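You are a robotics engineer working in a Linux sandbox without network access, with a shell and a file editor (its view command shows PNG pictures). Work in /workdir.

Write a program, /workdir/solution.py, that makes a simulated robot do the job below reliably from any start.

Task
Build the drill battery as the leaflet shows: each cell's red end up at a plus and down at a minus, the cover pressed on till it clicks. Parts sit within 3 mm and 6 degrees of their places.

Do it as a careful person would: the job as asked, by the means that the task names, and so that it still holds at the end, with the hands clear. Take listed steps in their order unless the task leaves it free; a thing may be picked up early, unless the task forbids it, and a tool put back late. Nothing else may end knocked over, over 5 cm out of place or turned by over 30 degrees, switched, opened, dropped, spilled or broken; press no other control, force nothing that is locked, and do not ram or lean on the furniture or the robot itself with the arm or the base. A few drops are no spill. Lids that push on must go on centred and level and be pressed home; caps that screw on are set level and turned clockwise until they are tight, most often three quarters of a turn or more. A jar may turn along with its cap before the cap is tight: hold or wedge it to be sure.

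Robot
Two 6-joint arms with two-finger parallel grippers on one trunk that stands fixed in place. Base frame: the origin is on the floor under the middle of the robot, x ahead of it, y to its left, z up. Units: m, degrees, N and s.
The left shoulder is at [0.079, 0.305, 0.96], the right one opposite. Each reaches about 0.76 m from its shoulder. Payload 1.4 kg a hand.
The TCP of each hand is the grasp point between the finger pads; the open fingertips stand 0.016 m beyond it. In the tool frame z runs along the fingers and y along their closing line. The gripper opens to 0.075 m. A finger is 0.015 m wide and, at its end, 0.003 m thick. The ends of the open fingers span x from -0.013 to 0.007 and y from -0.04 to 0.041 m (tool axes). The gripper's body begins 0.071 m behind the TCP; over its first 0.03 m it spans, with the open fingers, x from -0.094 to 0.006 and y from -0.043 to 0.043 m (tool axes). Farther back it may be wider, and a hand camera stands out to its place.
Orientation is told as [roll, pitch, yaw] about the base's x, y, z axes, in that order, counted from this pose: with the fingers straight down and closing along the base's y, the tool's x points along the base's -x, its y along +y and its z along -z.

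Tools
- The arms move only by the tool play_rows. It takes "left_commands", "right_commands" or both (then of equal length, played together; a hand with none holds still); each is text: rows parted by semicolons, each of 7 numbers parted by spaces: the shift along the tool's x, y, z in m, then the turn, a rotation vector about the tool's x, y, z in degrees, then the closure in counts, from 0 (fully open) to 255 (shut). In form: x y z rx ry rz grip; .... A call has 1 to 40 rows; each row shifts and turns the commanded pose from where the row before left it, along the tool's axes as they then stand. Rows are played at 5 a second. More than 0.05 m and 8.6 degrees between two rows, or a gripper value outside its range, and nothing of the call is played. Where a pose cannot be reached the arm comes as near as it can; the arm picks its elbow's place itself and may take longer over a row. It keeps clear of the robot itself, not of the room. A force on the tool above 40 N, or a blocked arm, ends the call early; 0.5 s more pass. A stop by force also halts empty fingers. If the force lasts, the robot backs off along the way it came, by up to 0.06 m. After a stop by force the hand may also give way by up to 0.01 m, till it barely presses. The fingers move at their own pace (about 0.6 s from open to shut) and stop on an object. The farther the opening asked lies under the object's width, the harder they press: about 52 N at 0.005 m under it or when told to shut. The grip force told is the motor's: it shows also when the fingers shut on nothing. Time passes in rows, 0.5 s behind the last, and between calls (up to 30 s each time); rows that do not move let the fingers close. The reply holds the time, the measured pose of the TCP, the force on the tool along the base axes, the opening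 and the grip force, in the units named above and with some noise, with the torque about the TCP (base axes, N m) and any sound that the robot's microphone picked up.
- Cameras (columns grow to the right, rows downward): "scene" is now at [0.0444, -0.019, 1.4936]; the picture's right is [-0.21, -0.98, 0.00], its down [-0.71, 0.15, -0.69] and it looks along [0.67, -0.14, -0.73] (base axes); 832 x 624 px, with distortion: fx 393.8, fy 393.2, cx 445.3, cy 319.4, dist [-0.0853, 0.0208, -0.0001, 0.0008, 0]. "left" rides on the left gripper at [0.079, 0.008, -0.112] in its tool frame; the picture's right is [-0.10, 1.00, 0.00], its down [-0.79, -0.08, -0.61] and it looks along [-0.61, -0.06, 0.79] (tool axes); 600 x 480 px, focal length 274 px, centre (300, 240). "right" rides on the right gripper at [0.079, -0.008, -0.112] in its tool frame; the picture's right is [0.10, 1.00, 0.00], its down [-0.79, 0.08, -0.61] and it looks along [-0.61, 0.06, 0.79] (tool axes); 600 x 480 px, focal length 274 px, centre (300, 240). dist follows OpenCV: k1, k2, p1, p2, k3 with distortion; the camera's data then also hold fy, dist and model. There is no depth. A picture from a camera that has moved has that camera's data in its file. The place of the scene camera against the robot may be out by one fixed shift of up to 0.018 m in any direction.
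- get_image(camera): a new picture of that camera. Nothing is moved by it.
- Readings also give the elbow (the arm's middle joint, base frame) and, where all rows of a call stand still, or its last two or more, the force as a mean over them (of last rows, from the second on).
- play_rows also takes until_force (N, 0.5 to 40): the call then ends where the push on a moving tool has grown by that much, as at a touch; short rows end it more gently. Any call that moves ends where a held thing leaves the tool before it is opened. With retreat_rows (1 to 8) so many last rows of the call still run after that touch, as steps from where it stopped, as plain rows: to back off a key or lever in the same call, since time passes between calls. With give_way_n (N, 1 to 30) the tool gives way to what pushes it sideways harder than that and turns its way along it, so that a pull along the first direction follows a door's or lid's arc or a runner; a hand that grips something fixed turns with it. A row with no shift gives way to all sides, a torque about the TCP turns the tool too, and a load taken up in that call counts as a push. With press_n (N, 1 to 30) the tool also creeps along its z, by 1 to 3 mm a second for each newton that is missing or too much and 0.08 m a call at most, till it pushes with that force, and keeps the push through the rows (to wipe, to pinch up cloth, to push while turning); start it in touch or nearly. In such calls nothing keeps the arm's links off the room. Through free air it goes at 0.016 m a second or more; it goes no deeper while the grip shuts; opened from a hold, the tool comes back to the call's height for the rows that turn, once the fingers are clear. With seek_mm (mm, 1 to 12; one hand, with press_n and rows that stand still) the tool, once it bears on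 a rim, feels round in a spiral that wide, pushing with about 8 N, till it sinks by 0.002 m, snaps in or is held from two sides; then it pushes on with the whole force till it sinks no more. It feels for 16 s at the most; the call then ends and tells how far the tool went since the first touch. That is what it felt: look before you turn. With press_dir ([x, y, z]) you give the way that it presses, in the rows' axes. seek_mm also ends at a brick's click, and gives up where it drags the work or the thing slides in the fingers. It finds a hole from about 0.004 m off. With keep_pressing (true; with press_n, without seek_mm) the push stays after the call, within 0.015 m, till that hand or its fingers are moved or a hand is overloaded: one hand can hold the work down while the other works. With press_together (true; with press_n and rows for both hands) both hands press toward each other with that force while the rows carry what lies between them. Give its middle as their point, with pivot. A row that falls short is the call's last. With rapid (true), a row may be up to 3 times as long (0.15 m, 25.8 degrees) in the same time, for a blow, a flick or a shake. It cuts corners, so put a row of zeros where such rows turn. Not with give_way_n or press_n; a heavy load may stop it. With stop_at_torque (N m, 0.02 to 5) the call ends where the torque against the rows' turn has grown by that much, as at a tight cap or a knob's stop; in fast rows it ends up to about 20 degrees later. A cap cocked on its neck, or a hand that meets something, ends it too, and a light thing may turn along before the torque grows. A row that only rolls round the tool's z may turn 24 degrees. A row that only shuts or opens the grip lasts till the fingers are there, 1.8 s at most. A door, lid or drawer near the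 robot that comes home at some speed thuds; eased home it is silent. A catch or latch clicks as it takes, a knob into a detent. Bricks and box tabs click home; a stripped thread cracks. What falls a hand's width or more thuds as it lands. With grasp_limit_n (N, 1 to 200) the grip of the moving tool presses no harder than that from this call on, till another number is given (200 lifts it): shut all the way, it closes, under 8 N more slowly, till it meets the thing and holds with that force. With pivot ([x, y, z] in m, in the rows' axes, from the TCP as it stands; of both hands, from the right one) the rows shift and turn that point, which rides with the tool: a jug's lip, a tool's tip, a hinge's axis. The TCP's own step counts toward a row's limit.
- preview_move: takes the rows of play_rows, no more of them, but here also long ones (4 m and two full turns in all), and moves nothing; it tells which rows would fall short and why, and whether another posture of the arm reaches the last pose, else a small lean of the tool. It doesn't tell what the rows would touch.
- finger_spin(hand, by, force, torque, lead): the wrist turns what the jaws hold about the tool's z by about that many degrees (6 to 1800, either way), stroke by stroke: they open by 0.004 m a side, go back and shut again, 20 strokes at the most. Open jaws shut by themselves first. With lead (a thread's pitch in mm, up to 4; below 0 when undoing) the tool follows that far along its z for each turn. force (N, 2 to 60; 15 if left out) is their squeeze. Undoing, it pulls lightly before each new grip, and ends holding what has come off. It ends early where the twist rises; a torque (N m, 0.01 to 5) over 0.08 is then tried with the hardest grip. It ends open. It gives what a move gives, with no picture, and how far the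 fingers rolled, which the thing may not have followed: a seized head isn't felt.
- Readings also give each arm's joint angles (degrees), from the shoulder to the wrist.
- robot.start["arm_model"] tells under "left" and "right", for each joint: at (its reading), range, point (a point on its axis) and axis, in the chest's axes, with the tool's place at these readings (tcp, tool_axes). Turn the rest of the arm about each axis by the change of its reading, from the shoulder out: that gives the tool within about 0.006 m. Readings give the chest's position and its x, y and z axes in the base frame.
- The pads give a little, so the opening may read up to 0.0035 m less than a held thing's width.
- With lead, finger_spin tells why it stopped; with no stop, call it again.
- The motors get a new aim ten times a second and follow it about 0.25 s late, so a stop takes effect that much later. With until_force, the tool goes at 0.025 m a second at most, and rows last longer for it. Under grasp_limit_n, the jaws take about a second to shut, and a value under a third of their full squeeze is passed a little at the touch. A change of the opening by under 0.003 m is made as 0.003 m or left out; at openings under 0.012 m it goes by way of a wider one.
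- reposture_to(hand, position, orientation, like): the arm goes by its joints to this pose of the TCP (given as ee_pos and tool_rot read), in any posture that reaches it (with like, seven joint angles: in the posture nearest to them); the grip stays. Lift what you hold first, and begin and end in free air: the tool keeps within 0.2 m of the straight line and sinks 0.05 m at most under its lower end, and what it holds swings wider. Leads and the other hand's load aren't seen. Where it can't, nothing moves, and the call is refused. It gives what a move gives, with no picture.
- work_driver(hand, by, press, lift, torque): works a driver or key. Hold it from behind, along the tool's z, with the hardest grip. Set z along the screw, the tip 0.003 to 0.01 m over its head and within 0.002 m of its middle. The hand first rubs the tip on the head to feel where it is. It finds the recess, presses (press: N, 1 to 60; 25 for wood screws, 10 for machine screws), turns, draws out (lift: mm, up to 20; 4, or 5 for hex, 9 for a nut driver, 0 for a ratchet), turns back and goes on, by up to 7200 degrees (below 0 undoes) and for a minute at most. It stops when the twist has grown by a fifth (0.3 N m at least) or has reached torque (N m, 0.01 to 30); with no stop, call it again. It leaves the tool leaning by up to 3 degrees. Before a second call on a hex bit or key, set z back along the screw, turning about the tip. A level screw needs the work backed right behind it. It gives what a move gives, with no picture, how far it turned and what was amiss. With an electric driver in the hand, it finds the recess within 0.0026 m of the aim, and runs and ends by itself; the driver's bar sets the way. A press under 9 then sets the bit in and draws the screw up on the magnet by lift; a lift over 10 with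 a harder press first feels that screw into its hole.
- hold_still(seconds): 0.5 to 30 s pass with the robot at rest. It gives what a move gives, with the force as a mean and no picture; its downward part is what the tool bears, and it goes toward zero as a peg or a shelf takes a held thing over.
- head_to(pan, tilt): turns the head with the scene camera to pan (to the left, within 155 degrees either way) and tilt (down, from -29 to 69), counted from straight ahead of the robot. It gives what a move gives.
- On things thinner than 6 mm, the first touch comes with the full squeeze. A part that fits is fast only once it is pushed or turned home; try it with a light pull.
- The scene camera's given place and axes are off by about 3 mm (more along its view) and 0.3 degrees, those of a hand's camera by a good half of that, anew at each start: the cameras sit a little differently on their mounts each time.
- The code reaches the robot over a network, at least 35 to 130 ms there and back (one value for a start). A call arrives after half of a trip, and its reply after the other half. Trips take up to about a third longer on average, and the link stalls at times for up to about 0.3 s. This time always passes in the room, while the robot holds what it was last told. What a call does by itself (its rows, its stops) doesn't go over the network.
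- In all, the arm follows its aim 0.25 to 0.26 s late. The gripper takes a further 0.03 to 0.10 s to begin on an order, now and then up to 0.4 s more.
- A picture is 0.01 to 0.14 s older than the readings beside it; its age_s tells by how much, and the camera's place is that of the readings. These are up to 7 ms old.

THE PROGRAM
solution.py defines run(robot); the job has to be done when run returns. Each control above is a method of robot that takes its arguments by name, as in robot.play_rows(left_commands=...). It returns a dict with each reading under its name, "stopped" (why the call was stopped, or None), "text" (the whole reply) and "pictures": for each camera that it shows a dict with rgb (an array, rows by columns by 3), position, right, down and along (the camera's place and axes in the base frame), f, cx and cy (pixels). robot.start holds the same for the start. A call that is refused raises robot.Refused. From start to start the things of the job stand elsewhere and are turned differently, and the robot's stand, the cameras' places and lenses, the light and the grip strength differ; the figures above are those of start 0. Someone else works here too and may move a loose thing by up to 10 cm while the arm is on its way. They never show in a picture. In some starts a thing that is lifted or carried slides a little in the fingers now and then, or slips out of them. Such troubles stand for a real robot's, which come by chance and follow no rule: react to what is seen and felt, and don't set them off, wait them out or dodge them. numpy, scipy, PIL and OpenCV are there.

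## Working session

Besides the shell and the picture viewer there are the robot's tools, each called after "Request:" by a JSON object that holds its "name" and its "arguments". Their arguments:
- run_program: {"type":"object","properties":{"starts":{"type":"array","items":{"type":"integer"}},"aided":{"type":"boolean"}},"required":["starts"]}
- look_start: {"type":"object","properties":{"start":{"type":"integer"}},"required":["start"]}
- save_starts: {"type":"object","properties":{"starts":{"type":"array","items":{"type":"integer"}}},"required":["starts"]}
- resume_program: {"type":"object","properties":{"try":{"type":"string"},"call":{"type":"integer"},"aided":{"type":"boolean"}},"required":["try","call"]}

Start 0 reads:
clock: 0.0
left_ee_pos: [0.3023, 0.3832, 0.9606]
left_tool_rot: [0.6, 2.3, 0.8]
left_contact_force: [-0.3, -0.9, 0.2]
left_wrist_torque: [0.01, 0.03, -0.01]
left_width: 0.075
left_finger_force: 0.1
left_joint angles: [-15.6, 7.7, 0.0, 101.2, 73.1, 91.2, -14.8]
left_elbow: [0.1129, 0.315, 1.2221]
right_ee_pos: [0.2909, -0.2677, 0.985]
right_tool_rot: [0.9, -0.6, 0.5]
right_contact_force: [-0.7, -0.1, 0.3]
right_wrist_torque: [0.02, -0.07, 0.02]
right_width: 0.075
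right_finger_force: 0.1
right_joint angles: [6.3, 0.4, 0.0, 103.0, 76.0, 89.2, 5.8]
right_elbow: [0.0819, -0.2982, 1.224]
chest position: [-0.0001, -0.0, 0.9598]
chest axes: [[1.0, 0.0, 0.0], [0.0, 1.0, 0.0], [0.0, 0.0, 1.0]]
head pan, tilt: [-11.9, 46.7]
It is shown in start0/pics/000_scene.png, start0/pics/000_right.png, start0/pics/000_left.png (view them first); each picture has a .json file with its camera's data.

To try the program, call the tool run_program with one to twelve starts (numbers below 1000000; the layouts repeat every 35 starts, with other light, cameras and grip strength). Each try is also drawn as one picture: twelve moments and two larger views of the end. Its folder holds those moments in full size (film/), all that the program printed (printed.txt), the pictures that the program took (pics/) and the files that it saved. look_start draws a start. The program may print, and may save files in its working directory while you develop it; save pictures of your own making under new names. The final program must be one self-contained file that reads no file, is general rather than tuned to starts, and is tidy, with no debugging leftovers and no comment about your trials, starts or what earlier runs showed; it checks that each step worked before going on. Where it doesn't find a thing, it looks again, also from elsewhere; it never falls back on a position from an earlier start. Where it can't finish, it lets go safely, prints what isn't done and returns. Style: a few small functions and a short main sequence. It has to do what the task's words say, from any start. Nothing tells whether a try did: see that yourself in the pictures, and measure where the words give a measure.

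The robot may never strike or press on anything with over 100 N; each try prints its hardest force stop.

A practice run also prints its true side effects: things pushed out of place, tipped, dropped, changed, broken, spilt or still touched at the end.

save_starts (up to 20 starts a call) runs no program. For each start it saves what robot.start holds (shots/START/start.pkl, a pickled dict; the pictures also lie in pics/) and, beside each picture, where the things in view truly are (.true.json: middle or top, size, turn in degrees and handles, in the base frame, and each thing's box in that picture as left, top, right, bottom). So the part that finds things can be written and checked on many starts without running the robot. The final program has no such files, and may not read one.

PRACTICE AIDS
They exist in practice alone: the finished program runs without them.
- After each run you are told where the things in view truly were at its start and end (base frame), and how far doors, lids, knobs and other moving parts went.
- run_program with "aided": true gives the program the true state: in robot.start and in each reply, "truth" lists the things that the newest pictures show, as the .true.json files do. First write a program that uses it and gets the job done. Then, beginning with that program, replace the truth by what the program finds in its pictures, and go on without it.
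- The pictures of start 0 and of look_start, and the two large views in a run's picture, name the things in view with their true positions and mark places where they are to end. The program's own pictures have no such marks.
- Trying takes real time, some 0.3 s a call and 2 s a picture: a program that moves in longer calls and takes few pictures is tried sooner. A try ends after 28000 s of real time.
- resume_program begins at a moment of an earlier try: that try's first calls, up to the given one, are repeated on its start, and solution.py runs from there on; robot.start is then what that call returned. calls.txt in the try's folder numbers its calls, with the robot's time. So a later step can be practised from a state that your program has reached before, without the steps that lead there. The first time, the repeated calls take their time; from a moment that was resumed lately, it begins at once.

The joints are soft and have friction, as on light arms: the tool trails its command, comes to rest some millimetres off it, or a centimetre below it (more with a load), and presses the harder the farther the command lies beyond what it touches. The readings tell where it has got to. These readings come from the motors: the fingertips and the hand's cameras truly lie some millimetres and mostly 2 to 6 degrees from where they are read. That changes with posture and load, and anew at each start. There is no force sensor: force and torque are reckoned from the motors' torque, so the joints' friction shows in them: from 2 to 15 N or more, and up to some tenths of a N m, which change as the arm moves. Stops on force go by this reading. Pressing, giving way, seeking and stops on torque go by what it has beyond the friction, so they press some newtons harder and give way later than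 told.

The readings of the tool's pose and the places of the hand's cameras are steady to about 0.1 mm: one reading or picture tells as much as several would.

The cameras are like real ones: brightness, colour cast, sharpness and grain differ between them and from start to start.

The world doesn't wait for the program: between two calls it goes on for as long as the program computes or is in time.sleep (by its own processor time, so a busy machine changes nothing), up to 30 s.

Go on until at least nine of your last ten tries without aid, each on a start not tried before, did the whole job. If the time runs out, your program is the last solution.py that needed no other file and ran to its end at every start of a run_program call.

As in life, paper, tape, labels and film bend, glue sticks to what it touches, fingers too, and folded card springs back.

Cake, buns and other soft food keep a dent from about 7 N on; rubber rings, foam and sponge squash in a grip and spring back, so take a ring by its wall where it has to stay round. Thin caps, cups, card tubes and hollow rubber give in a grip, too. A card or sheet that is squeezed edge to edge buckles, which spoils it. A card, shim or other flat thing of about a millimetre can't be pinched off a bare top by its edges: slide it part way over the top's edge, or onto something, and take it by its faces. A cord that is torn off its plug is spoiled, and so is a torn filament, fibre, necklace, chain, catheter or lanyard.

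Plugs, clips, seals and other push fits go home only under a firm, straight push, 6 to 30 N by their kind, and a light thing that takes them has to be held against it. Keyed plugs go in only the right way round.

```bash
cd /workdir; ls -laR . | head -50; cat start0/pics/*.json; nproc; free -g; python3 -c "import cv2,scipy,numpy,sys;print(cv2.__version__,scipy.__version__,numpy.__version__,sys.version)"
```

```text
.:
total 16
drwxr-xr-x  4 agent agent 4096 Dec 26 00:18 .
drwxr-xr-x 22 root  root  4096 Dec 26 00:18 ..
drwxr-xr-x  2 agent agent 4096 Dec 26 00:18 pics
drwxr-xr-x  3 agent agent 4096 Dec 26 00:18 start0

./pics:
total 8
drwxr-xr-x 2 agent agent 4096 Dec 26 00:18 .
drwxr-xr-x 4 agent agent 4096 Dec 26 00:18 ..

./start0:
total 12
drwxr-xr-x 3 agent agent 4096 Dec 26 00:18 .
drwxr-xr-x 4 agent agent 4096 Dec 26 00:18 ..
drwxr-xr-x 2 agent agent 4096 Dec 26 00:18 pics

./start0/pics:
total 1452
drwxr-xr-x 2 agent agent   4096 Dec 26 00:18 .
drwxr-xr-x 3 agent agent   4096 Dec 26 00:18 ..
-rw-r--r-- 1 agent agent    195 Jan  1  1970 000_left.json
-rw-r--r-- 1 agent agent 457872 Jan  1  1970 000_left.png
-rw-r--r-- 1 agent agent    199 Jan  1  1970 000_right.json
-rw-r--r-- 1 agent agent 402152 Jan  1  1970 000_right.png
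-rw-r--r-- 1 agent agent    278 Jan  1  1970 000_scene.json
-rw-r--r-- 1 agent agent 600432 Jan  1  1970 000_scene.png
{"position": [0.228, 0.3898, 1.076], "right": [0.0854, 0.9964, 0.0083], "down": [0.8112, -0.0744, 0.58], "along": [0.5785, -0.0428, -0.8145], "f": 274.1, "cx": 300.0, "cy": 240.0, "age_s": 0.131}{"position": [0.2119, -0.2778, 1.0955], "right": [-0.1049, 0.9944, 0.0145], "down": [0.7798, 0.0732, 0.6218], "along": [0.6172, 0.0765, -0.7831], "f": 274.1, "cx": 300.0, "cy": 240.0, "age_s": 0.112}{"position": [0.0444, -0.019, 1.4936], "right": [-0.2058, -0.9786, 0.0], "down": [-0.7117, 0.1497, -0.6863], "along": [0.6716, -0.1413, -0.7273], "f": 393.8, "cx": 445.3, "cy": 319.4, "fy": 393.2, "dist": [-0.0853, 0.0208, -0.0001, 0.0008, 0], "model": "radial", "age_s": 0.131}2
               total        used        free      shared  buff/cache   available
Mem:               3           0           3           0           0           3
Swap:              0           0           0
4.12.0 1.16.1 2.3.5 3.13.15 (main, Aug  5 2026, 12:25:43) [GCC 15.3.0]
```

View /workdir/start0/pics/000_scene.png

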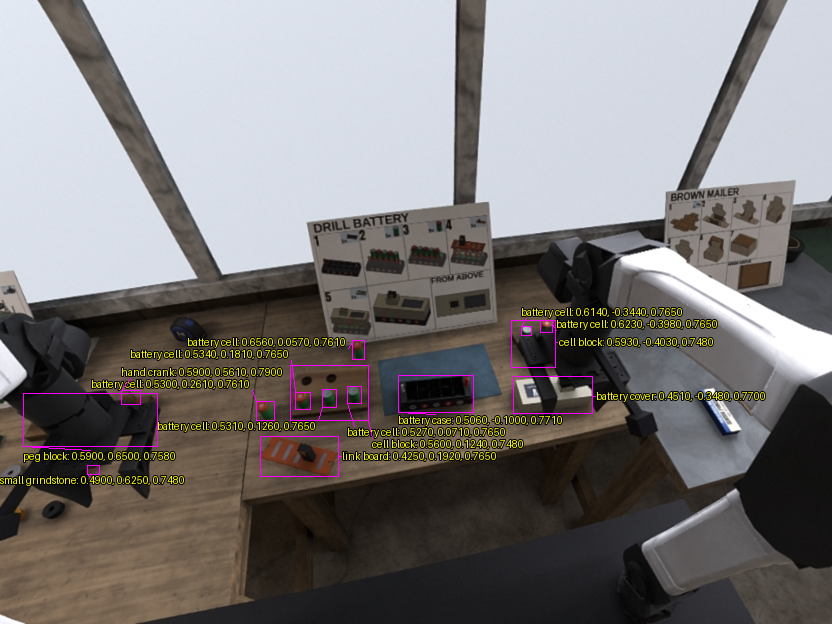

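View /workdir/start0/pics/000_right.png

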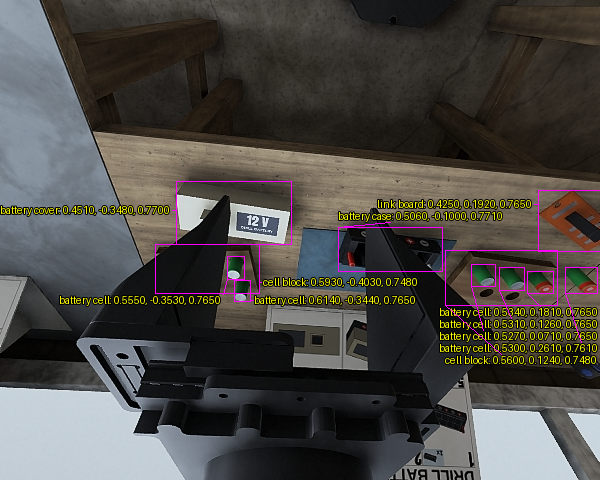

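View /workdir/start0/pics/000_left.png

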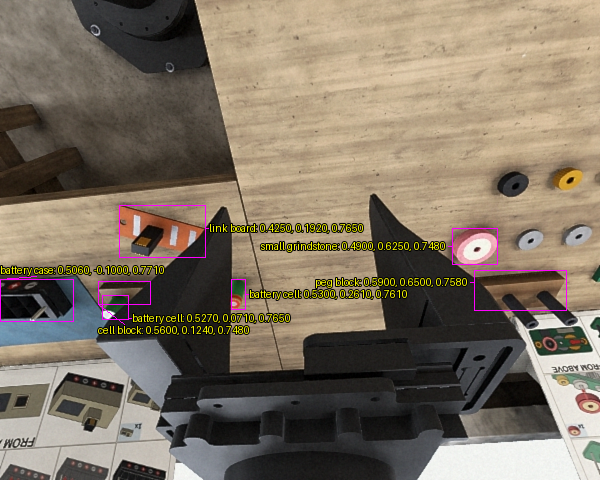

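Request:
{"name": "save_starts", "arguments": {"starts": [0,1,2,3,4,5,6,7,8,9,10,11,12,13,14,15,16,17,18,19]}}

```text
shots/0: start.pkl, pics/000_scene.true.json, pics/000_right.true.json, pics/000_left.true.json
shots/1: start.pkl, pics/000_scene.true.json, pics/000_right.true.json, pics/000_left.true.json
shots/2: start.pkl, pics/000_scene.true.json, pics/000_right.true.json, pics/000_left.true.json
shots/3: start.pkl, pics/000_scene.true.json, pics/000_right.true.json, pics/000_left.true.json
shots/4: start.pkl, pics/000_scene.true.json, pics/000_right.true.json, pics/000_left.true.json
shots/5: start.pkl, pics/000_scene.true.json, pics/000_right.true.json, pics/000_left.true.json
shots/6: start.pkl, pics/000_scene.true.json, pics/000_right.true.json, pics/000_left.true.json
shots/7: start.pkl, pics/000_scene.true.json, pics/000_right.true.json, pics/000_left.true.json
shots/8: start.pkl, pics/000_scene.true.json, pics/000_right.true.json, pics/000_left.true.json
shots/9: start.pkl, pics/000_scene.true.json, pics/000_right.true.json, pics/000_left.true.json
shots/10: start.pkl, pics/000_scene.true.json, pics/000_right.true.json, pics/000_left.true.json
shots/11: start.pkl, pics/000_scene.true.json, pics/000_right.true.json, pics/000_left.true.json
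shots/12: start.pkl, pics/000_scene.true.json, pics/000_right.true.json, pics/000_left.true.json
shots/13: start.pkl, pics/000_scene.true.json, pics/000_right.true.json, pics/000_left.true.json
shots/14: start.pkl, pics/000_scene.true.json, pics/000_right.true.json, pics/000_left.true.json
shots/15: start.pkl, pics/000_scene.true.json, pics/000_right.true.json, pics/000_left.true.json
shots/16: start.pkl, pics/000_scene.true.json, pics/000_right.true.json, pics/000_left.true.json
shots/17: start.pkl, pics/000_scene.true.json, pics/000_right.true.json, pics/000_left.true.json
shots/18: start.pkl, pics/000_scene.true.json, pics/000_right.true.json, pics/000_left.true.json
shots/19: start.pkl, pics/000_scene.true.json, pics/000_right.true.json, pics/000_left.true.json
```

Request:
{"name": "look_start", "arguments": {"start": 1}}

```text
clock: 0.0
left_ee_pos: [0.2958, 0.398, 0.9629]
left_tool_rot: [0.2, 2.0, 0.9]
left_contact_force: [-0.3, 0.3, 0.2]
left_wrist_torque: [0.0, 0.01, 0.02]
left_width: 0.075
left_finger_force: 0.1
left_joint angles: [-19.0, 7.2, 0.0, 101.2, 73.5, 90.8, -18.1]
left_elbow: [0.1099, 0.3171, 1.2219]
right_ee_pos: [0.282, -0.2773, 0.9955]
right_tool_rot: [0.9, -0.7, 0.3]
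right_contact_force: [0.0, 0.1, 0.2]
right_wrist_torque: [0.0, -0.04, 0.03]
right_width: 0.075
right_finger_force: 0.0
right_joint angles: [4.4, -1.8, 0.0, 102.7, 78.3, 89.2, 4.1]
right_elbow: [0.0719, -0.2992, 1.2238]
chest position: [-0.0001, 0.0001, 0.96]
chest axes: [[1.0, 0.0, 0.0], [0.0, 1.0, 0.0], [0.0, 0.0, 1.0]]
head pan, tilt: [1.8, 59.6]
pictures: runs/002_start1/pics/000_scene.png, runs/002_start1/pics/000_right.png, runs/002_start1/pics/000_left.png
```

```bash
cd /workdir; ls shots/0 shots/0/pics; cat shots/0/pics/000_scene.true.json; python3 -c "
import pickle
s=pickle.load(open('shots/0/start.pkl','rb'))
for k,v in s.items():
    if k=='pictures':
        for c,p in v.items(): print(c,{a:(b if a!='rgb' else b.shape) for a,b in p.items()})
    else: print(k,':',v)
"
```

```text
shots/0:
pics
start.pkl

shots/0/pics:
000_left.json
000_left.png
000_left.true.json
000_right.json
000_right.png
000_right.true.json
000_scene.json
000_scene.png
000_scene.true.json
{"time_s": 0.0, "things": [{"name": "battery case", "centre": [0.506, -0.1, 0.771], "size": [0.154, 0.06, 0.056], "yaw": 85.0, "tilt": 0, "foot_top_z": [0.743, 0.799], "box": [398, 375, 473, 412]}, {"name": "battery cell", "centre": [0.534, 0.181, 0.765], "size": [0.022, 0.022, 0.043], "yaw": 86.0, "tilt": 0, "foot_top_z": [0.744, 0.787], "box": [295, 392, 310, 409]}, {"name": "battery cell", "centre": [0.531, 0.126, 0.765], "size": [0.022, 0.022, 0.043], "yaw": 86.0, "tilt": 180, "foot_top_z": [0.744, 0.787], "box": [322, 389, 336, 407]}, {"name": "battery cell", "centre": [0.527, 0.071, 0.765], "size": [0.022, 0.022, 0.043], "yaw": 86.0, "tilt": 180, "foot_top_z": [0.744, 0.787], "box": [347, 386, 361, 403]}, {"name": "battery cell", "centre": [0.53, 0.261, 0.761], "size": [0.022, 0.022, 0.043], "yaw":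 -23.0, "tilt": 0, "foot_top_z": [0.74, 0.783], "box": [256, 401, 274, 420]}, {"name": "battery cell", "centre": [0.656, 0.057, 0.761], "size": [0.022, 0.022, 0.043], "yaw": 54.0, "tilt": 0, "foot_top_z": [0.74, 0.783], "box": [352, 340, 364, 359]}, {"name": "battery cell", "centre": [0.555, -0.353, 0.765], "size": [0.022, 0.022, 0.043], "yaw": 99.0, "tilt": 180, "foot_top_z": [0.744, 0.787]}, {"name": "battery cell", "centre": [0.614, -0.344, 0.765], "size": [0.022, 0.022, 0.043], "yaw": 99.0, "tilt": 180, "foot_top_z": [0.744, 0.787], "box": [521, 326, 531, 335]}, {"name": "battery cell", "centre": [0.623, -0.398, 0.765], "size": [0.022, 0.022, 0.043], "yaw": 99.0, "tilt": 0, "foot_top_z": [0.744, 0.787], "box": [540, 320, 552, 332]}, {"name": "link board", "centre": [0.425, 0.192, 0.765], "size": [0.147, 0.05, 0.05], "yaw": 65.0, "tilt": 0, "foot_top_z": [0.74, 0.79], "box": [260, 436, 338, 476]}, {"name": "battery cover", "centre": [0.451, -0.348, 0.77], "size": [0.154, 0.06, 0.06], "yaw": 85.0, "tilt": 0, "foot_top_z": [0.74, 0.8], "box": [513, 376, 592, 413]}, {"name": "small grindstone", "centre": [0.49, 0.625, 0.748], "size": [0.056, 0.056, 0.016], "yaw": -90.0, "tilt": 0, "foot_top_z": [0.74, 0.756], "box": [87, 465, 99, 474]}, {"name": "hand crank", "centre": [0.59, 0.561, 0.79], "size": [0.06, 0.022, 0.056], "yaw": 90.0, "tilt": 0, "foot_top_z": [0.762, 0.818], "box": [121, 390, 140, 404]}, {"name": "cell block", "centre": [0.593, -0.403, 0.748], "size": [0.16, 0.11, 0.016], "yaw": -81.0, "tilt": 0, "foot_top_z": [0.74, 0.756], "box": [511, 320, 555, 367]}, {"name": "cell block", "centre": [0.56, 0.124, 0.748], "size": [0.16, 0.11, 0.016], "yaw": -94.0, "tilt": 0, "foot_top_z": [0.74, 0.756], "box": [290, 365, 368, 420]}, {"name": "peg block", "centre": [0.59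, 0.65, 0.758], "size": [0.25, 0.06, 0.036], "yaw": -90.0, "tilt": 0, "foot_top_z": [0.74, 0.776], "box": [23, 393, 157, 446]}]}stopped : None
text : clock: 0.0
left_ee_pos: [0.3023, 0.3832, 0.9606]
left_tool_rot: [0.6, 2.3, 0.8]
left_contact_force: [-0.3, -0.9, 0.2]
left_wrist_torque: [0.01, 0.03, -0.01]
left_width: 0.075
left_finger_force: 0.1
left_joint angles: [-15.6, 7.7, 0.0, 101.2, 73.1, 91.2, -14.8]
left_elbow: [0.1129, 0.315, 1.2221]
right_ee_pos: [0.2909, -0.2677, 0.985]
right_tool_rot: [0.9, -0.6, 0.5]
right_contact_force: [-0.7, -0.1, 0.3]
right_wrist_torque: [0.02, -0.07, 0.02]
right_width: 0.075
right_finger_force: 0.1
right_joint angles: [6.3, 0.4, 0.0, 103.0, 76.0, 89.2, 5.8]
right_elbow: [0.0819, -0.2982, 1.224]
chest position: [-0.0001, -0.0, 0.9598]
chest axes: [[1.0, 0.0, 0.0], [0.0, 1.0, 0.0], [0.0, 0.0, 1.0]]
head pan, tilt: [-11.9, 46.7]
clock : 0.0
left_ee_pos : [0.3023, 0.3832, 0.9606]
left_tool_rot : [0.6, 2.3, 0.8]
left_contact_force : [-0.3, -0.9, 0.2]
left_wrist_torque : [0.01, 0.03, -0.01]
left_width : 0.075
left_finger_force : 0.1
left_joint angles : [-15.6, 7.7, 0.0, 101.2, 73.1, 91.2, -14.8]
left_elbow : [0.1129, 0.315, 1.2221]
right_ee_pos : [0.2909, -0.2677, 0.985]
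right_tool_rot : [0.9, -0.6, 0.5]
right_contact_force : [-0.7, -0.1, 0.3]
right_wrist_torque : [0.02, -0.07, 0.02]
right_width : 0.075
right_finger_force : 0.1
right_joint angles : [6.3, 0.4, 0.0, 103.0, 76.0, 89.2, 5.8]
right_elbow : [0.0819, -0.2982, 1.224]
chest position : [-0.0001, -0.0, 0.9598]
chest axes : [[1.0, 0.0, 0.0], [0.0, 1.0, 0.0], [0.0, 0.0, 1.0]]
head pan, tilt : [-11.9, 46.7]
scene {'position': array([ 0.0444, -0.019 ,  1.4936]), 'right': array([-0.2058, -0.9786,  0.    ]), 'down': array([-0.7117,  0.1497, -0.6863]), 'along': array([ 0.6716, -0.1413, -0.7273]), 'f': 393.8, 'cx': 445.3, 'cy': 319.4, 'fy': 393.2, 'dist': array([-0.0853,  0.0208, -0.0001,  0.0008,  0.    ]), 'model': 'radial', 'age_s': 0.131, 'rgb': (624, 832, 3)}
right {'position': array([ 0.2119, -0.2778,  1.0955]), 'right': array([-0.1049,  0.9944,  0.0145]), 'down': array([0.7798, 0.0732, 0.6218]), 'along': array([ 0.6172,  0.0765, -0.7831]), 'f': 274.1, 'cx': 300.0, 'cy': 240.0, 'age_s': 0.112, 'rgb': (480, 600, 3)}
left {'position': array([0.228 , 0.3898, 1.076 ]), 'right': array([0.0854, 0.9964, 0.0083]), 'down': array([ 0.8112, -0.0744,  0.58  ]), 'along': array([ 0.5785, -0.0428, -0.8145]), 'f': 274.1, 'cx': 300.0, 'cy': 240.0, 'age_s': 0.131, 'rgb': (480, 600, 3)}
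arm_model : {'left': {'at': [-15.63, 7.71, 0.0, 101.2, 73.1, 91.2, -14.82], 'range': [[-148.0, 173.0], [-88.0, 118.0], [0.0, 0.0], [2.0, 175.0], [-88.0, 88.0], [2.0, 178.0], [-118.0, 118.0]], 'point': [[0.06, 0.3, -0.0409], [0.0793, 0.3054, 0.0], [0.0793, 0.3054, 0.0], [0.1134, 0.3149, 0.2616], [0.3553, 0.3826, 0.239], [0.3908, 0.3926, 0.1636], [0.3514, 0.3823, 0.1297]], 'axis': [[0.0, 0.0, -1.0], [-0.2694, 0.963, 0.0], [0.0, 0.0, 0.0], [-0.2694, 0.963, 0.0], [-0.2694, 0.963, 0.0], [0.9624, 0.2693, -0.0351], [0.0395, -0.0108, 0.9992]], 'slides': [False, False, False, False, False, False, False], 'tcp': [0.3023, 0.3831, 0.0006], 'tool_axes': [[-0.9991, -0.014, 0.0393], [-0.0136, 0.9998, 0.0113], [-0.0395, 0.0108, -0.9992]]}, 'right': {'at': [6.32, 0.37, 0.0, 102.97, 75.97, 89.21, 5.79], 'range': [[-148.0, 173.0], [-88.0, 118.0], [0.0, 0.0], [2.0, 175.0], [-88.0, 88.0], [2.0, 178.0], [-118.0, 118.0]], 'point': [[0.06, -0.3, -0.0409], [0.0799, -0.2978, 0.0], [0.0799, -0.2978, 0.0], [0.0816, -0.2976, 0.264], [0.3323, -0.2698, 0.2658], [0.3724, -0.2654, 0.1923], [0.3335, -0.2692, 0.1566]], 'axis': [[0.0, 0.0, 1.0], [-0.1101, 0.9939, 0.0], [0.0, 0.0, 0.0], [-0.1101, 0.9939, 0.0], [-0.1101, 0.9939, 0.0], [-0.9939, -0.1101, -0.012], [0.0104, 0.015, -0.9998]], 'slides': [False, False, False, False, False, False, False], 'tcp': [0.2909, -0.2677, 0.0251], 'tool_axes': [[-0.9999, -0.0092, -0.0106], [-0.0094, 0.9998, 0.0149], [0.0104, 0.015, -0.9998]]}}
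```

View /workdir/runs/002_start1/pics/000_scene.png

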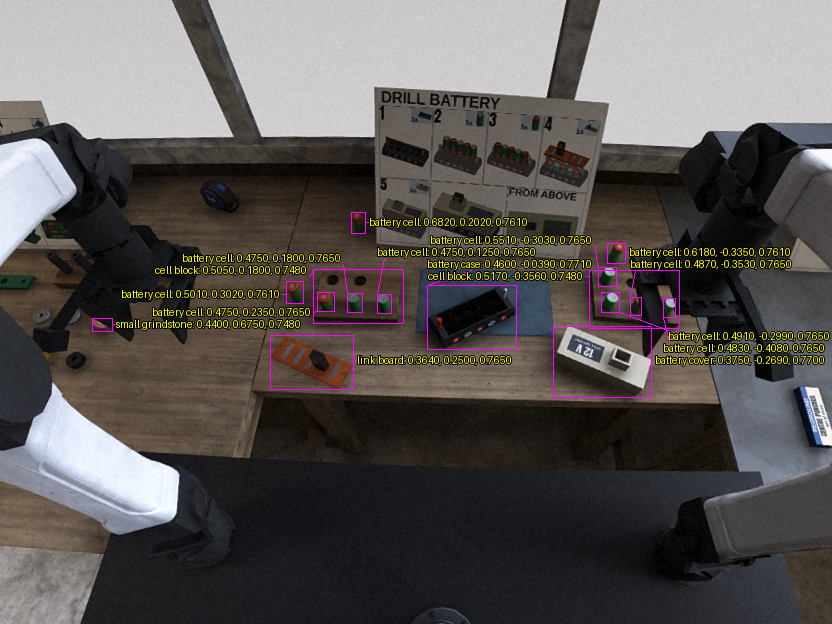

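```bash
cd /workdir; cat > truths.py <<'E'
import json,sys,pickle
for s in map(int,sys.argv[1:]):
    T={}
    for c in ['scene','left','right']:
        for t in json.load(open(f'shots/{s}/pics/000_{c}.true.json'))['things']:
            T[(t['name'],tuple(t['centre']))]=t
    st=pickle.load(open(f'shots/{s}/start.pkl','rb'))
    print('== start',s,st['head pan, tilt'],st['left_ee_pos'],st['right_ee_pos'],st['chest position'])
    for k in sorted(T):
        t=T[k]
        if t['name'].startswith(('battery','link','cell')):
            print('  ',t['name'],t['centre'],t['yaw'],t['tilt'],t['foot_top_z'] if t['name']!='battery cell' else '', {a:b for a,b in t.items() if a not in('name','centre','yaw','tilt','foot_top_z','size','box')} or '')
        else: print('    (',t['name'],t['centre'],')')
E
python3 truths.py 0 1 2 3 4 5 6 7
```

```text
== start 0 [-11.9, 46.7] [0.3023, 0.3832, 0.9606] [0.2909, -0.2677, 0.985] [-0.0001, -0.0, 0.9598]
   battery case [0.506, -0.1, 0.771] 85.0 0 [0.743, 0.799] 
   battery cell [0.527, 0.071, 0.765] 86.0 180  
   battery cell [0.53, 0.261, 0.761] -23.0 0  
   battery cell [0.531, 0.126, 0.765] 86.0 180  
   battery cell [0.534, 0.181, 0.765] 86.0 0  
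   battery cell [0.555, -0.353, 0.765] 99.0 180  
   battery cell [0.614, -0.344, 0.765] 99.0 180  
   battery cell [0.623, -0.398, 0.765] 99.0 0  
   battery cell [0.656, 0.057, 0.761] 54.0 0  
   battery cover [0.451, -0.348, 0.77] 85.0 0 [0.74, 0.8] 
   cell block [0.56, 0.124, 0.748] -94.0 0 [0.74, 0.756] 
   cell block [0.593, -0.403, 0.748] -81.0 0 [0.74, 0.756] 
    ( hand crank [0.59, 0.561, 0.79] )
   link board [0.425, 0.192, 0.765] 65.0 0 [0.74, 0.79] 
    ( peg block [0.59, 0.65, 0.758] )
    ( small grindstone [0.49, 0.625, 0.748] )
== start 1 [1.8, 59.6] [0.2958, 0.398, 0.9629] [0.282, -0.2773, 0.9955] [-0.0001, 0.0001, 0.96]
   battery case [0.46, -0.039, 0.771] -61.0 0 [0.743, 0.799] 
   battery cell [0.475, 0.125, 0.765] 90.0 180  
   battery cell [0.475, 0.18, 0.765] 90.0 180  
   battery cell [0.475, 0.235, 0.765] 90.0 0  
   battery cell [0.483, -0.408, 0.765] 86.0 180  
   battery cell [0.487, -0.353, 0.765] 86.0 0  
   battery cell [0.491, -0.299, 0.765] 86.0 180  
   battery cell [0.501, 0.302, 0.761] -107.0 0  
   battery cell [0.551, -0.303, 0.765] 86.0 180  
   battery cell [0.618, -0.335, 0.761] 170.0 0  
   battery cell [0.682, 0.202, 0.761] 165.0 0  
   battery cover [0.375, -0.269, 0.77] 65.0 0 [0.74, 0.8] 
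   cell block [0.505, 0.18, 0.748] -90.0 0 [0.74, 0.756] 
   cell block [0.517, -0.356, 0.748] -94.0 0 [0.74, 0.756] 
   link board [0.364, 0.25, 0.765] 68.0 0 [0.74, 0.79] 
    ( small grindstone [0.44, 0.675, 0.748] )
== start 2 [-9.3, 61.3] [0.2743, 0.4404, 0.9921] [0.2444, -0.4824, 0.9623] [0.0, -0.0001, 0.9601]
   battery case [0.536, 0.049, 0.771] -137.0 0 [0.743, 0.799] 
   battery cell [0.421, 0.313, 0.761] 40.0 0  
   battery cell [0.423, -0.265, 0.761] -76.0 0  
   battery cell [0.475, -0.315, 0.765] 90.0 180  
   battery cell [0.475, -0.205, 0.765] 90.0 180  
   battery cell [0.482, 0.23, 0.765] 92.0 180  
   battery cell [0.484, 0.175, 0.765] 92.0 180  
   battery cell [0.535, -0.205, 0.765] 90.0 180  
   battery cell [0.6, 0.205, 0.761] 1.0 0  
   battery cell [0.613, 0.296, 0.761] -95.0 0  
   battery cell [0.665, -0.292, 0.761] 38.0 0  
   battery cover [0.373, -0.137, 0.77] 120.0 0 [0.74, 0.8] 
    ( brown mailer left inner wall [0.298, -0.692, 0.741] )
    ( brown mailer left wall top [0.298, -0.724, 0.741] )
   link board [0.373, 0.088, 0.765] 99.0 0 [0.74, 0.79] 
    ( punch box [0.28, -0.59, 0.748] )
== start 3 [-0.4, 56.8] [0.2868, 0.4224, 0.9604] [0.3435, -0.1967, 0.9639] [0.0, 0.0001, 0.96]
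   battery case [0.584, -0.016, 0.771] 111.0 0 [0.743, 0.799] 
   battery cell [0.388, -0.301, 0.761] 80.0 0  
   battery cell [0.477, -0.391, 0.765] 81.0 180  
   battery cell [0.483, 0.317, 0.761] 49.0 0  
   battery cell [0.494, -0.282, 0.765] 81.0 180  
   battery cell [0.514, 0.195, 0.765] 91.0 180  
   battery cell [0.515, 0.14, 0.765] 91.0 180  
   battery cell [0.545, -0.346, 0.765] 81.0 0  
   battery cell [0.642, 0.124, 0.761] -64.0 0  
   battery cell [0.742, 0.233, 0.761] -146.0 0  
   battery cover [0.42, -0.153, 0.77] -95.0 0 [0.74, 0.8] 
   cell block [0.515, -0.341, 0.748] -99.0 0 [0.74, 0.756] 
   cell block [0.544, 0.196, 0.748] -89.0 0 [0.74, 0.756] 
    ( hand crank [0.59, 0.611, 0.79] )
   link board [0.427, 0.064, 0.765] 80.0 0 [0.74, 0.79] 
    ( small grindstone [0.49, 0.675, 0.748] )
== start 4 [-20.5, 66.6] [0.3034, 0.3828, 0.9844] [0.1937, -0.5286, 0.9615] [-0.0, 0.0001, 0.9598]
   battery case [0.431, -0.091, 0.771] -26.0 0 [0.743, 0.799] 
   battery cell [0.449, 0.267, 0.761] 51.0 0  
   battery cell [0.467, 0.15, 0.765] 93.0 180  
   battery cell [0.47, 0.095, 0.765] 93.0 180  
   battery cell [0.489, -0.448, 0.765] 85.0 180  
   battery cell [0.494, -0.393, 0.765] 85.0 0  
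   battery cell [0.499, -0.339, 0.765] 85.0 180  
   battery cell [0.554, -0.399, 0.765] 85.0 0  
   battery cell [0.559, -0.344, 0.765] 85.0 180  
   battery cell [0.626, 0.243, 0.761] 130.0 0  
   battery cell [0.676, 0.195, 0.761] 67.0 0  
   battery cover [0.374, -0.28, 0.77] -96.0 0 [0.74, 0.8] 
    ( brown mailer left inner wall [0.298, -0.792, 0.741] )
    ( hand crank [0.54, 0.561, 0.79] )
   link board [0.354, 0.186, 0.765] 109.0 0 [0.74, 0.79] 
    ( punch box [0.28, -0.69, 0.748] )
== start 5 [-12.8, 66.8] [0.304, 0.3815, 0.9633] [0.2582, -0.298, 0.9631] [-0.0001, 0.0002, 0.9601]
   battery case [0.399, -0.048, 0.771] -69.0 0 [0.743, 0.799] 
   battery cell [0.371, 0.16, 0.765] 91.0 180  
   battery cell [0.372, 0.105, 0.765] 91.0 180  
   battery cell [0.406, -0.402, 0.765] 81.0 180  
   battery cell [0.414, -0.347, 0.765] 81.0 0  
   battery cell [0.423, -0.293, 0.765] 81.0 180  
   battery cell [0.459, 0.275, 0.761] 66.0 0  
   battery cell [0.474, -0.356, 0.765] 81.0 0  
   battery cell [0.482, -0.302, 0.765] 81.0 180  
   battery cell [0.507, 0.183, 0.761] -108.0 0  
   battery cell [0.595, 0.132, 0.761] -128.0 0  
   battery cover [0.299, -0.314, 0.77] -79.0 0 [0.74, 0.8] 
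   cell block [0.401, 0.161, 0.748] -89.0 0 [0.74, 0.756] 
   cell block [0.444, -0.352, 0.748] -99.0 0 [0.74, 0.756] 
    ( hand crank [0.44, 0.561, 0.79] )
   link board [0.265, 0.15, 0.765] 120.0 0 [0.74, 0.79] 
== start 6 [-1.3, 59.7] [0.2681, 0.062, 0.9664] [0.3045, -0.253, 0.9638] [-0.0001, -0.0001, 0.9601]
   battery case [0.404, -0.006, 0.77] 71.0 2 [0.74, 0.8] 
   battery cell [0.39, 0.332, 0.761] -10.0 0  
   battery cell [0.475, 0.175, 0.765] 90.0 180  
   battery cell [0.475, 0.23, 0.765] 90.0 180  
   battery cell [0.51, -0.341, 0.765] 79.0 180  
   battery cell [0.52, -0.287, 0.765] 79.0 0  
   battery cell [0.53, -0.233, 0.765] 79.0 180  
   battery cell [0.579, -0.298, 0.765] 79.0 0  
   battery cell [0.589, -0.244, 0.765] 79.0 180  
   battery cell [0.595, 0.139, 0.761] -132.0 0  
   battery cell [0.611, 0.335, 0.761] 114.0 0  
   battery cover [0.393, -0.242, 0.77] -90.0 0 [0.74, 0.8] 
   cell block [0.505, 0.23, 0.748] -90.0 0 [0.74, 0.756] 
   cell block [0.55, -0.293, 0.748] -101.0 0 [0.74, 0.756] 
   link board [0.37, 0.203, 0.765] -77.0 0 [0.74, 0.79] 
    ( punch box [0.28, -0.59, 0.748] )
== start 7 [0.3, 61.2] [0.2742, 0.4434, 0.9959] [0.35, -0.1905, 0.9643] [0.0, -0.0, 0.9599]
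   battery case [0.491, 0.067, 0.771] -70.0 0 [0.743, 0.799] 
   battery cell [0.411, -0.206, 0.765] 98.0 180  
   battery cell [0.419, -0.26, 0.765] 98.0 0  
   battery cell [0.425, 0.225, 0.765] 90.0 180  
   battery cell [0.425, 0.28, 0.765] 90.0 180  
   battery cell [0.426, -0.315, 0.765] 98.0 180  
   battery cell [0.43, 0.373, 0.761] 160.0 0  
   battery cell [0.47, -0.198, 0.765] 98.0 180  
   battery cell [0.566, -0.219, 0.761] -58.0 0  
   battery cell [0.567, 0.286, 0.761] -163.0 0  
   battery cell [0.668, 0.305, 0.761] 25.0 0  
   battery cover [0.318, -0.158, 0.77] -81.0 0 [0.74, 0.8] 
   cell block [0.448, -0.256, 0.748] -82.0 0 [0.74, 0.756] 
   cell block [0.455, 0.28, 0.748] -90.0 0 [0.74, 0.756] 
    ( hand crank [0.49, 0.711, 0.79] )
   link board [0.33, 0.172, 0.765] 111.0 0 [0.74, 0.79] 
```

```bash
cd /workdir; mkdir -p v; python3 -c "
import cv2,numpy as np,pickle
ims=[]
for s in range(20):
    st=pickle.load(open(f'shots/{s}/start.pkl','rb'))
    im=st['pictures']['scene']['rgb'][:,:,::-1].copy()
    cv2.putText(im,str(s),(10,40),0,1.4,(0,0,255),3)
    ims.append(im)
for k in range(0,20,4):
    cv2.imwrite(f'v/m{k}.png',np.vstack([np.hstack(ims[k:k+2]),np.hstack(ims[k+2:k+4])]))
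"
```

```text
(no output)
```

View /workdir/v/m4.png

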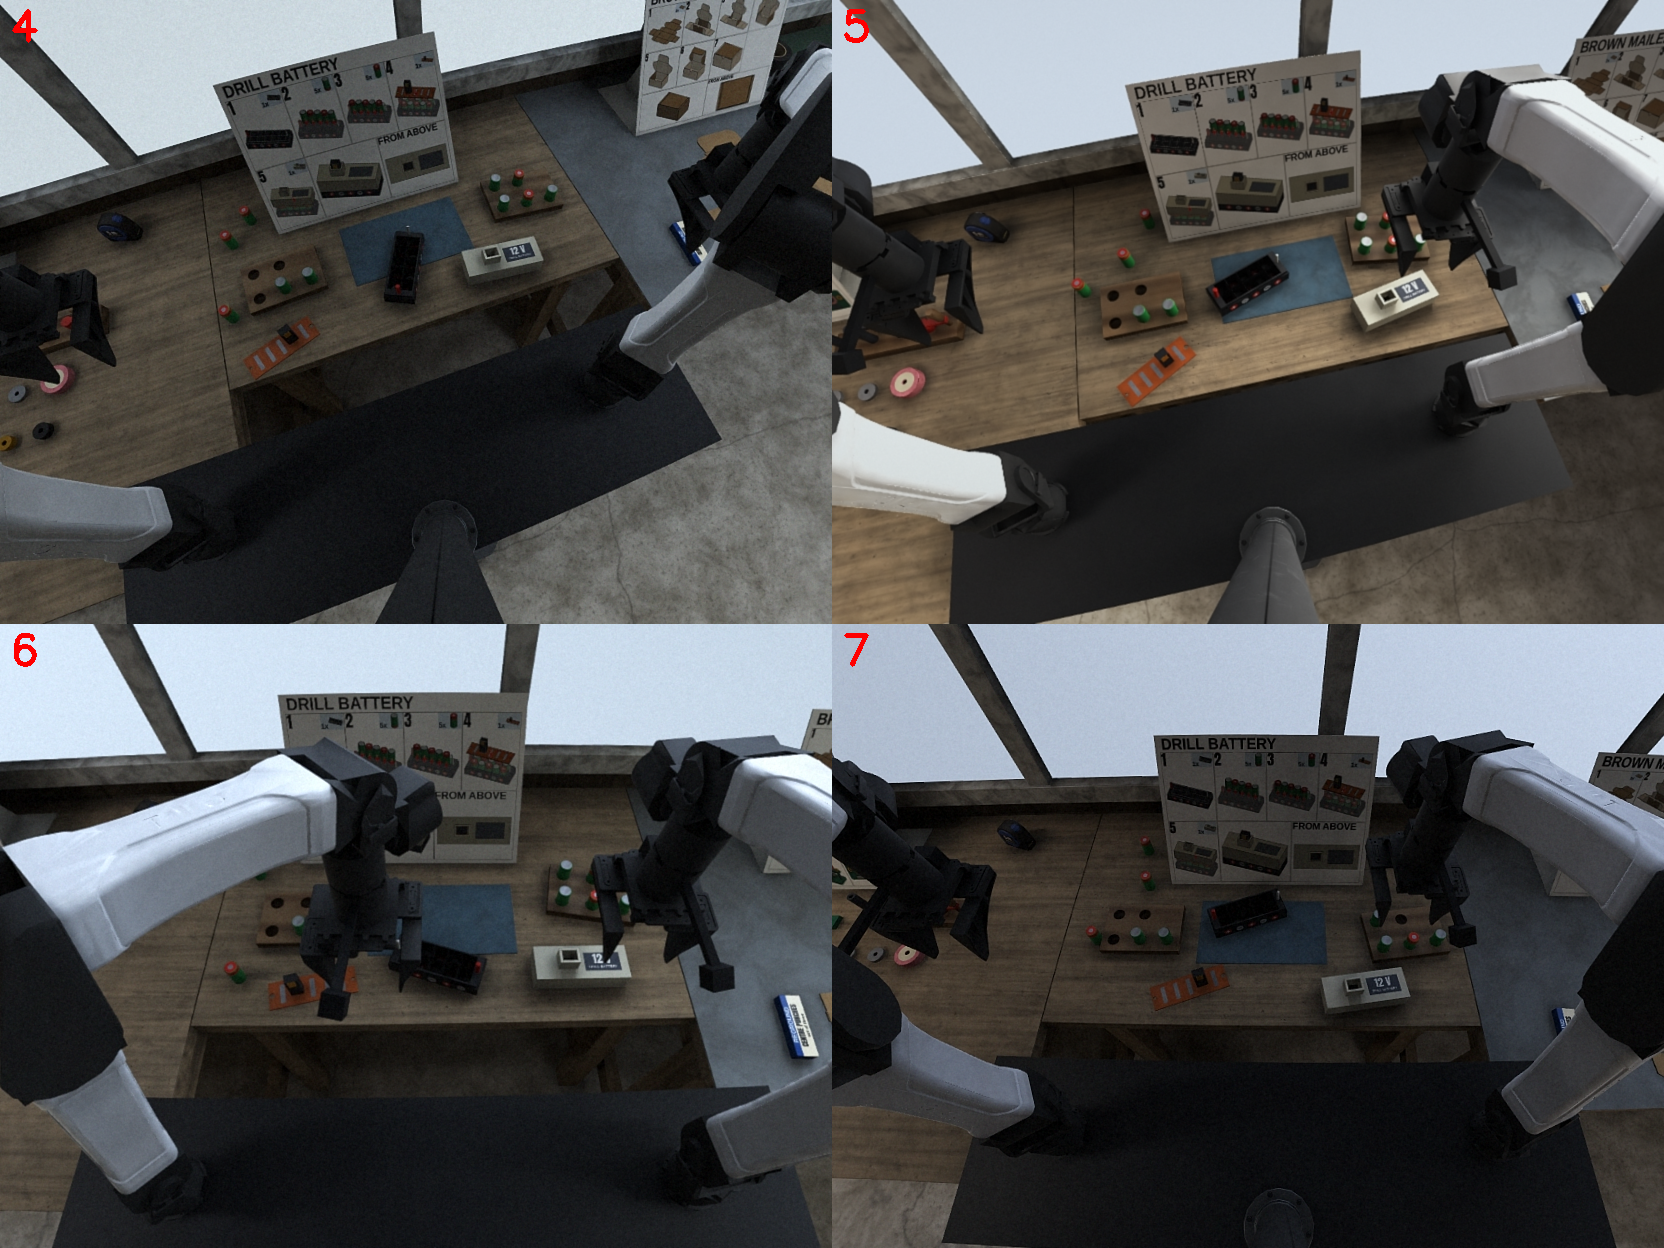

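```bash
cd /workdir; cat > solution.py <<'E'
import numpy as np, cv2, pickle, time
from scipy.spatial.transform import Rotation as Rot
R0=np.diag([-1.,1,-1])
def rot(rpy): return Rot.from_euler('xyz',rpy,degrees=True).as_matrix()@R0
def rpy(R): return Rot.from_matrix(R@R0).as_euler('xyz',degrees=True)
class Arm:
    def __init__(s,robot,side):
        s.r=robot;s.side=side;s.last=robot.start
        s.p=np.array(robot.start[side+'_ee_pos']);s.R=rot(robot.start[side+'_tool_rot']);s.g=0
    def go(s,p,o,step=0.03,hold=2,**kw):
        p=np.array(p,float);R=rot(o)
        rv=Rot.from_matrix(s.R.T@R).as_rotvec()
        n=int(max(1,np.ceil(np.linalg.norm(p-s.p)/step),np.ceil(np.degrees(np.linalg.norm(rv))/8)))
        rows=[];Rc=s.R
        for i in range(n):
            d=Rc.T@(p-s.p)/n
            rows.append(' '.join('%.5f'%v for v in [*d,*np.degrees(rv/n)])+' %d'%s.g)
            Rc=Rc@Rot.from_rotvec(rv/n).as_matrix()
        rows+=['0 0 0 0 0 0 %d'%s.g]*hold
        t=time.time()
        r=s.r.play_rows(**{s.side+'_commands':';'.join(rows)},**kw)
        s.p=p;s.R=R
        print(s.side,'cmd',p,o,'->',r[s.side+'_ee_pos'],r[s.side+'_tool_rot'],r[s.side+'_contact_force'],r['stopped'],list(r['pictures']),r['clock'],time.time()-t)
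        return r
def run(robot):
    L=Arm(robot,'left');Rr=Arm(robot,'right')
    T={t['name']:t for t in robot.start['truth']}
    print(robot.start['truth'][:3])
    log=[]
    def pic(c):
        r=robot.get_image(camera=c);log.append(r);return r
    r=L.go([0.3,0.38,0.99],[0,0,0]);print(r['text']);print(r.keys())
    c=np.array(T['battery case']['centre'])
    b=np.array(T['link board']['centre'])
    v=np.array(T['battery cover']['centre'])
    L.go([b[0]-0.04,b[1],0.85],[0,0,0]);r=pic('left');print(r['text']);print(r.keys())
    L.go([b[0]+0.03,b[1],0.87],[0,25,0]);pic('left')
    L.go([0.3,0.38,0.99],[0,0,0])
    Rr.go([v[0]-0.04,v[1],0.86],[0,0,0]);pic('right')
    Rr.go([v[0]+0.03,v[1],0.88],[0,25,0]);pic('right')
    Rr.go([c[0]-0.04,c[1],0.86],[0,0,0]);pic('right')
    Rr.go([c[0]-0.06,c[1],0.80],[0,0,0]);pic('right')
    Rr.go([c[0]-0.04,c[1],0.86],[0,0,0])
    Rr.go([c[0]+0.02,c[1],0.84],[0,30,0]);pic('right')
    Rr.go([c[0]+0.05,c[1],0.84],[0,35,0]);pic('right')
    for y in (0.09,0,-0.09):
        Rr.go([c[0]+0.09,c[1]+y,0.88],[0,-25,0]);pic('right')
    for y in (-0.09,0,0.09):
        Rr.go([c[0]+0.09,c[1]+y,0.83],[0,-20,0]);pic('right')
    Rr.go([0.3,-0.3,0.99],[0,0,0]);pic('scene')
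    pickle.dump(log,open('log.pkl','wb'))
E
```

```text
(no output)
```

Request:
{"name": "run_program", "arguments": {"starts": [0], "aided": true}}

```text
start 0: the program ran to its end; ended at 34 s after 33 calls; force stops 0; side effects: none; picture: runs/003_start0/film.png
truly, at the start (base frame, m): battery case middle [0.506, -0.1, 0.771], turned 85.0 degrees; battery cell middle [0.534, 0.181, 0.765], turned 86.0 degrees; battery cell middle [0.531, 0.126, 0.765], turned 86.0 degrees; battery cell middle [0.527, 0.071, 0.765], turned 86.0 degrees; battery cell middle [0.53, 0.261, 0.761], turned -23.0 degrees; battery cell middle [0.656, 0.057, 0.761], turned 54.0 degrees; battery cell middle [0.555, -0.353, 0.765], turned 99.0 degrees; battery cell middle [0.614, -0.344, 0.765], turned 99.0 degrees; battery cell middle [0.623, -0.398, 0.765], turned 99.0 degrees; link board middle [0.425, 0.192, 0.765], turned 65.0 degrees; battery cover middle [0.451, -0.348, 0.77], turned 85.0 degrees; small grindstone middle [0.49, 0.625, 0.748], turned -90.0 degrees; hand crank middle [0.59, 0.561, 0.79], turned 90.0 degrees; cell block middle [0.593, -0.403, 0.748], turned -81.0 degrees; cell block middle [0.56, 0.124, 0.748], turned -94.0 degrees; peg block middle [0.59, 0.65, 0.758], turned -90.0 degrees
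truly, at the end (base frame, m): battery case middle [0.506, -0.1, 0.771], turned 85.0 degrees; battery cell middle [0.534, 0.181, 0.765], turned 86.0 degrees; battery cell middle [0.531, 0.126, 0.765], turned 86.0 degrees; battery cell middle [0.527, 0.071, 0.765], turned 86.0 degrees; battery cell middle [0.53, 0.261, 0.761], turned -23.0 degrees; battery cell middle [0.656, 0.057, 0.761], turned 54.0 degrees; battery cell middle [0.555, -0.353, 0.765], turned 99.0 degrees; battery cell middle [0.563, -0.407, 0.765], turned 99.0 degrees; battery cell middle [0.572, -0.461, 0.765], turned 99.0 degrees; battery cell middle [0.614, -0.344, 0.765], turned 99.0 degrees; battery cell middle [0.623, -0.398, 0.765], turned 99.0 degrees; link board middle [0.425, 0.192, 0.765], turned 65.0 degrees; battery cover middle [0.451, -0.348, 0.77], turned 85.0 degrees; cell block middle [0.593, -0.403, 0.748], turned -81.0 degrees; hand crank middle [0.59, 0.561, 0.79], turned 90.0 degrees; cell block middle [0.56, 0.124, 0.748], turned -94.0 degrees
e tool's z of", 'chest position', 'chest axes', 'head pan, tilt', 'truth', 'pictures'])
left cmd [0.385 0.192 0.85 ] [0, 0, 0] -> [0.3768, 0.1978, 0.8528] [0.8, 1.0, -0.6] [-7.8, 4.0, 0.1] None [] 3.9 4.116382122039795
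taken
dict_keys(['stopped', 'text', 'taken', 'truth', 'pictures'])
left cmd [0.455 0.192 0.87 ] [0, 25, 0] -> [0.4417, 0.1898, 0.8595] [0.5, 12.9, 0.4] [-12.8, 2.9, -2.1] None [] 5.2 1.3202950954437256
left cmd [0.3  0.38 0.99] [0, 0, 0] -> [0.2627, 0.381, 0.9604] [0.8, -7.7, 0.4] [5.0, 0.6, 2.4] None [] 8.2 3.6737220287323
right cmd [ 0.411 -0.348  0.86 ] [0, 0, 0] -> [0.4006, -0.3439, 0.8628] [0.5, 1.3, -0.6] [-8.2, 1.9, 0.1] None [] 10.6 3.497246503829956
right cmd [ 0.481 -0.348  0.88 ] [0, 25, 0] -> [0.4556, -0.3486, 0.8733] [0.6, 11.3, 0.0] [-14.9, 0.0, -2.4] None [] 11.8 1.72202467918396
right cmd [ 0.466 -0.1    0.86 ] [0, 0, 0] -> [0.4331, -0.0991, 0.8375] [-0.4, -8.5, 1.0] [10.1, 5.1, -0.6] None [] 14.6 4.381416082382202
right cmd [ 0.446 -0.1    0.8  ] [0, 0, 0] -> [0.433, -0.0971, 0.7983] [1.1, -11.5, 0.5] [0.8, 0.3, 2.9] None [] 16.2 2.159090757369995
right cmd [ 0.466 -0.1    0.86 ] [0, 0, 0] -> [0.4331, -0.0996, 0.8312] [-0.1, -9.2, 0.5] [-0.9, 0.2, -4.9] None [] 17.9 2.5189554691314697
right cmd [ 0.526 -0.1    0.84 ] [0, 30, 0] -> [0.4829, -0.0968, 0.8501] [0.3, 2.1, -0.8] [3.2, 1.5, 1.4] None [] 19.2 1.5250144004821777
right cmd [ 0.556 -0.1    0.84 ] [0, 35, 0] -> [0.4802, -0.0979, 0.8477] [0.0, 2.8, -0.8] [3.7, 2.2, 1.1] None [] 20.1 1.2669780254364014
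right cmd [ 0.596 -0.01   0.88 ] [0, -25, 0] -> [0.4849, -0.0099, 0.882] [-0.7, -52.1, 0.6] [6.4, 5.7, -1.6] None [] 22.7 3.4269211292266846
right cmd [ 0.596 -0.1    0.88 ] [0, -25, 0] -> [0.487, -0.1021, 0.8883] [-1.5, -53.0, 0.1] [6.9, 5.7, -1.6] None [] 24.3 1.7435145378112793
right cmd [ 0.596 -0.19   0.88 ] [0, -25, 0] -> [0.4865, -0.1921, 0.8894] [-0.8, -52.7, -0.5] [7.4, 3.1, -0.9] None [] 25.9 1.5695958137512207
right cmd [ 0.596 -0.19   0.83 ] [0, -20, 0] -> [0.5031, -0.1918, 0.8521] [-0.4, -48.6, -0.5] [-6.8, -1.2, 1.1] None [] 27.4 2.031386613845825
right cmd [ 0.596 -0.1    0.83 ] [0, -20, 0] -> [0.5114, -0.0986, 0.8613] [1.1, -50.7, 0.6] [-8.0, -4.9, 0.7] None [] 29.0 2.2550113201141357
right cmd [ 0.596 -0.01   0.83 ] [0, -20, 0] -> [0.5122, -0.0091, 0.8631] [1.5, -50.6, 0.1] [-7.3, -7.7, 0.5] None [] 30.6 2.4926886558532715
right cmd [ 0.3  -0.3   0.99] [0, 0, 0] -> [0.2599, -0.2347, 0.8562] [1.1, -36.7, -1.9] [3.1, 3.7, 0.6] None [] 33.6 3.5575947761535645
```

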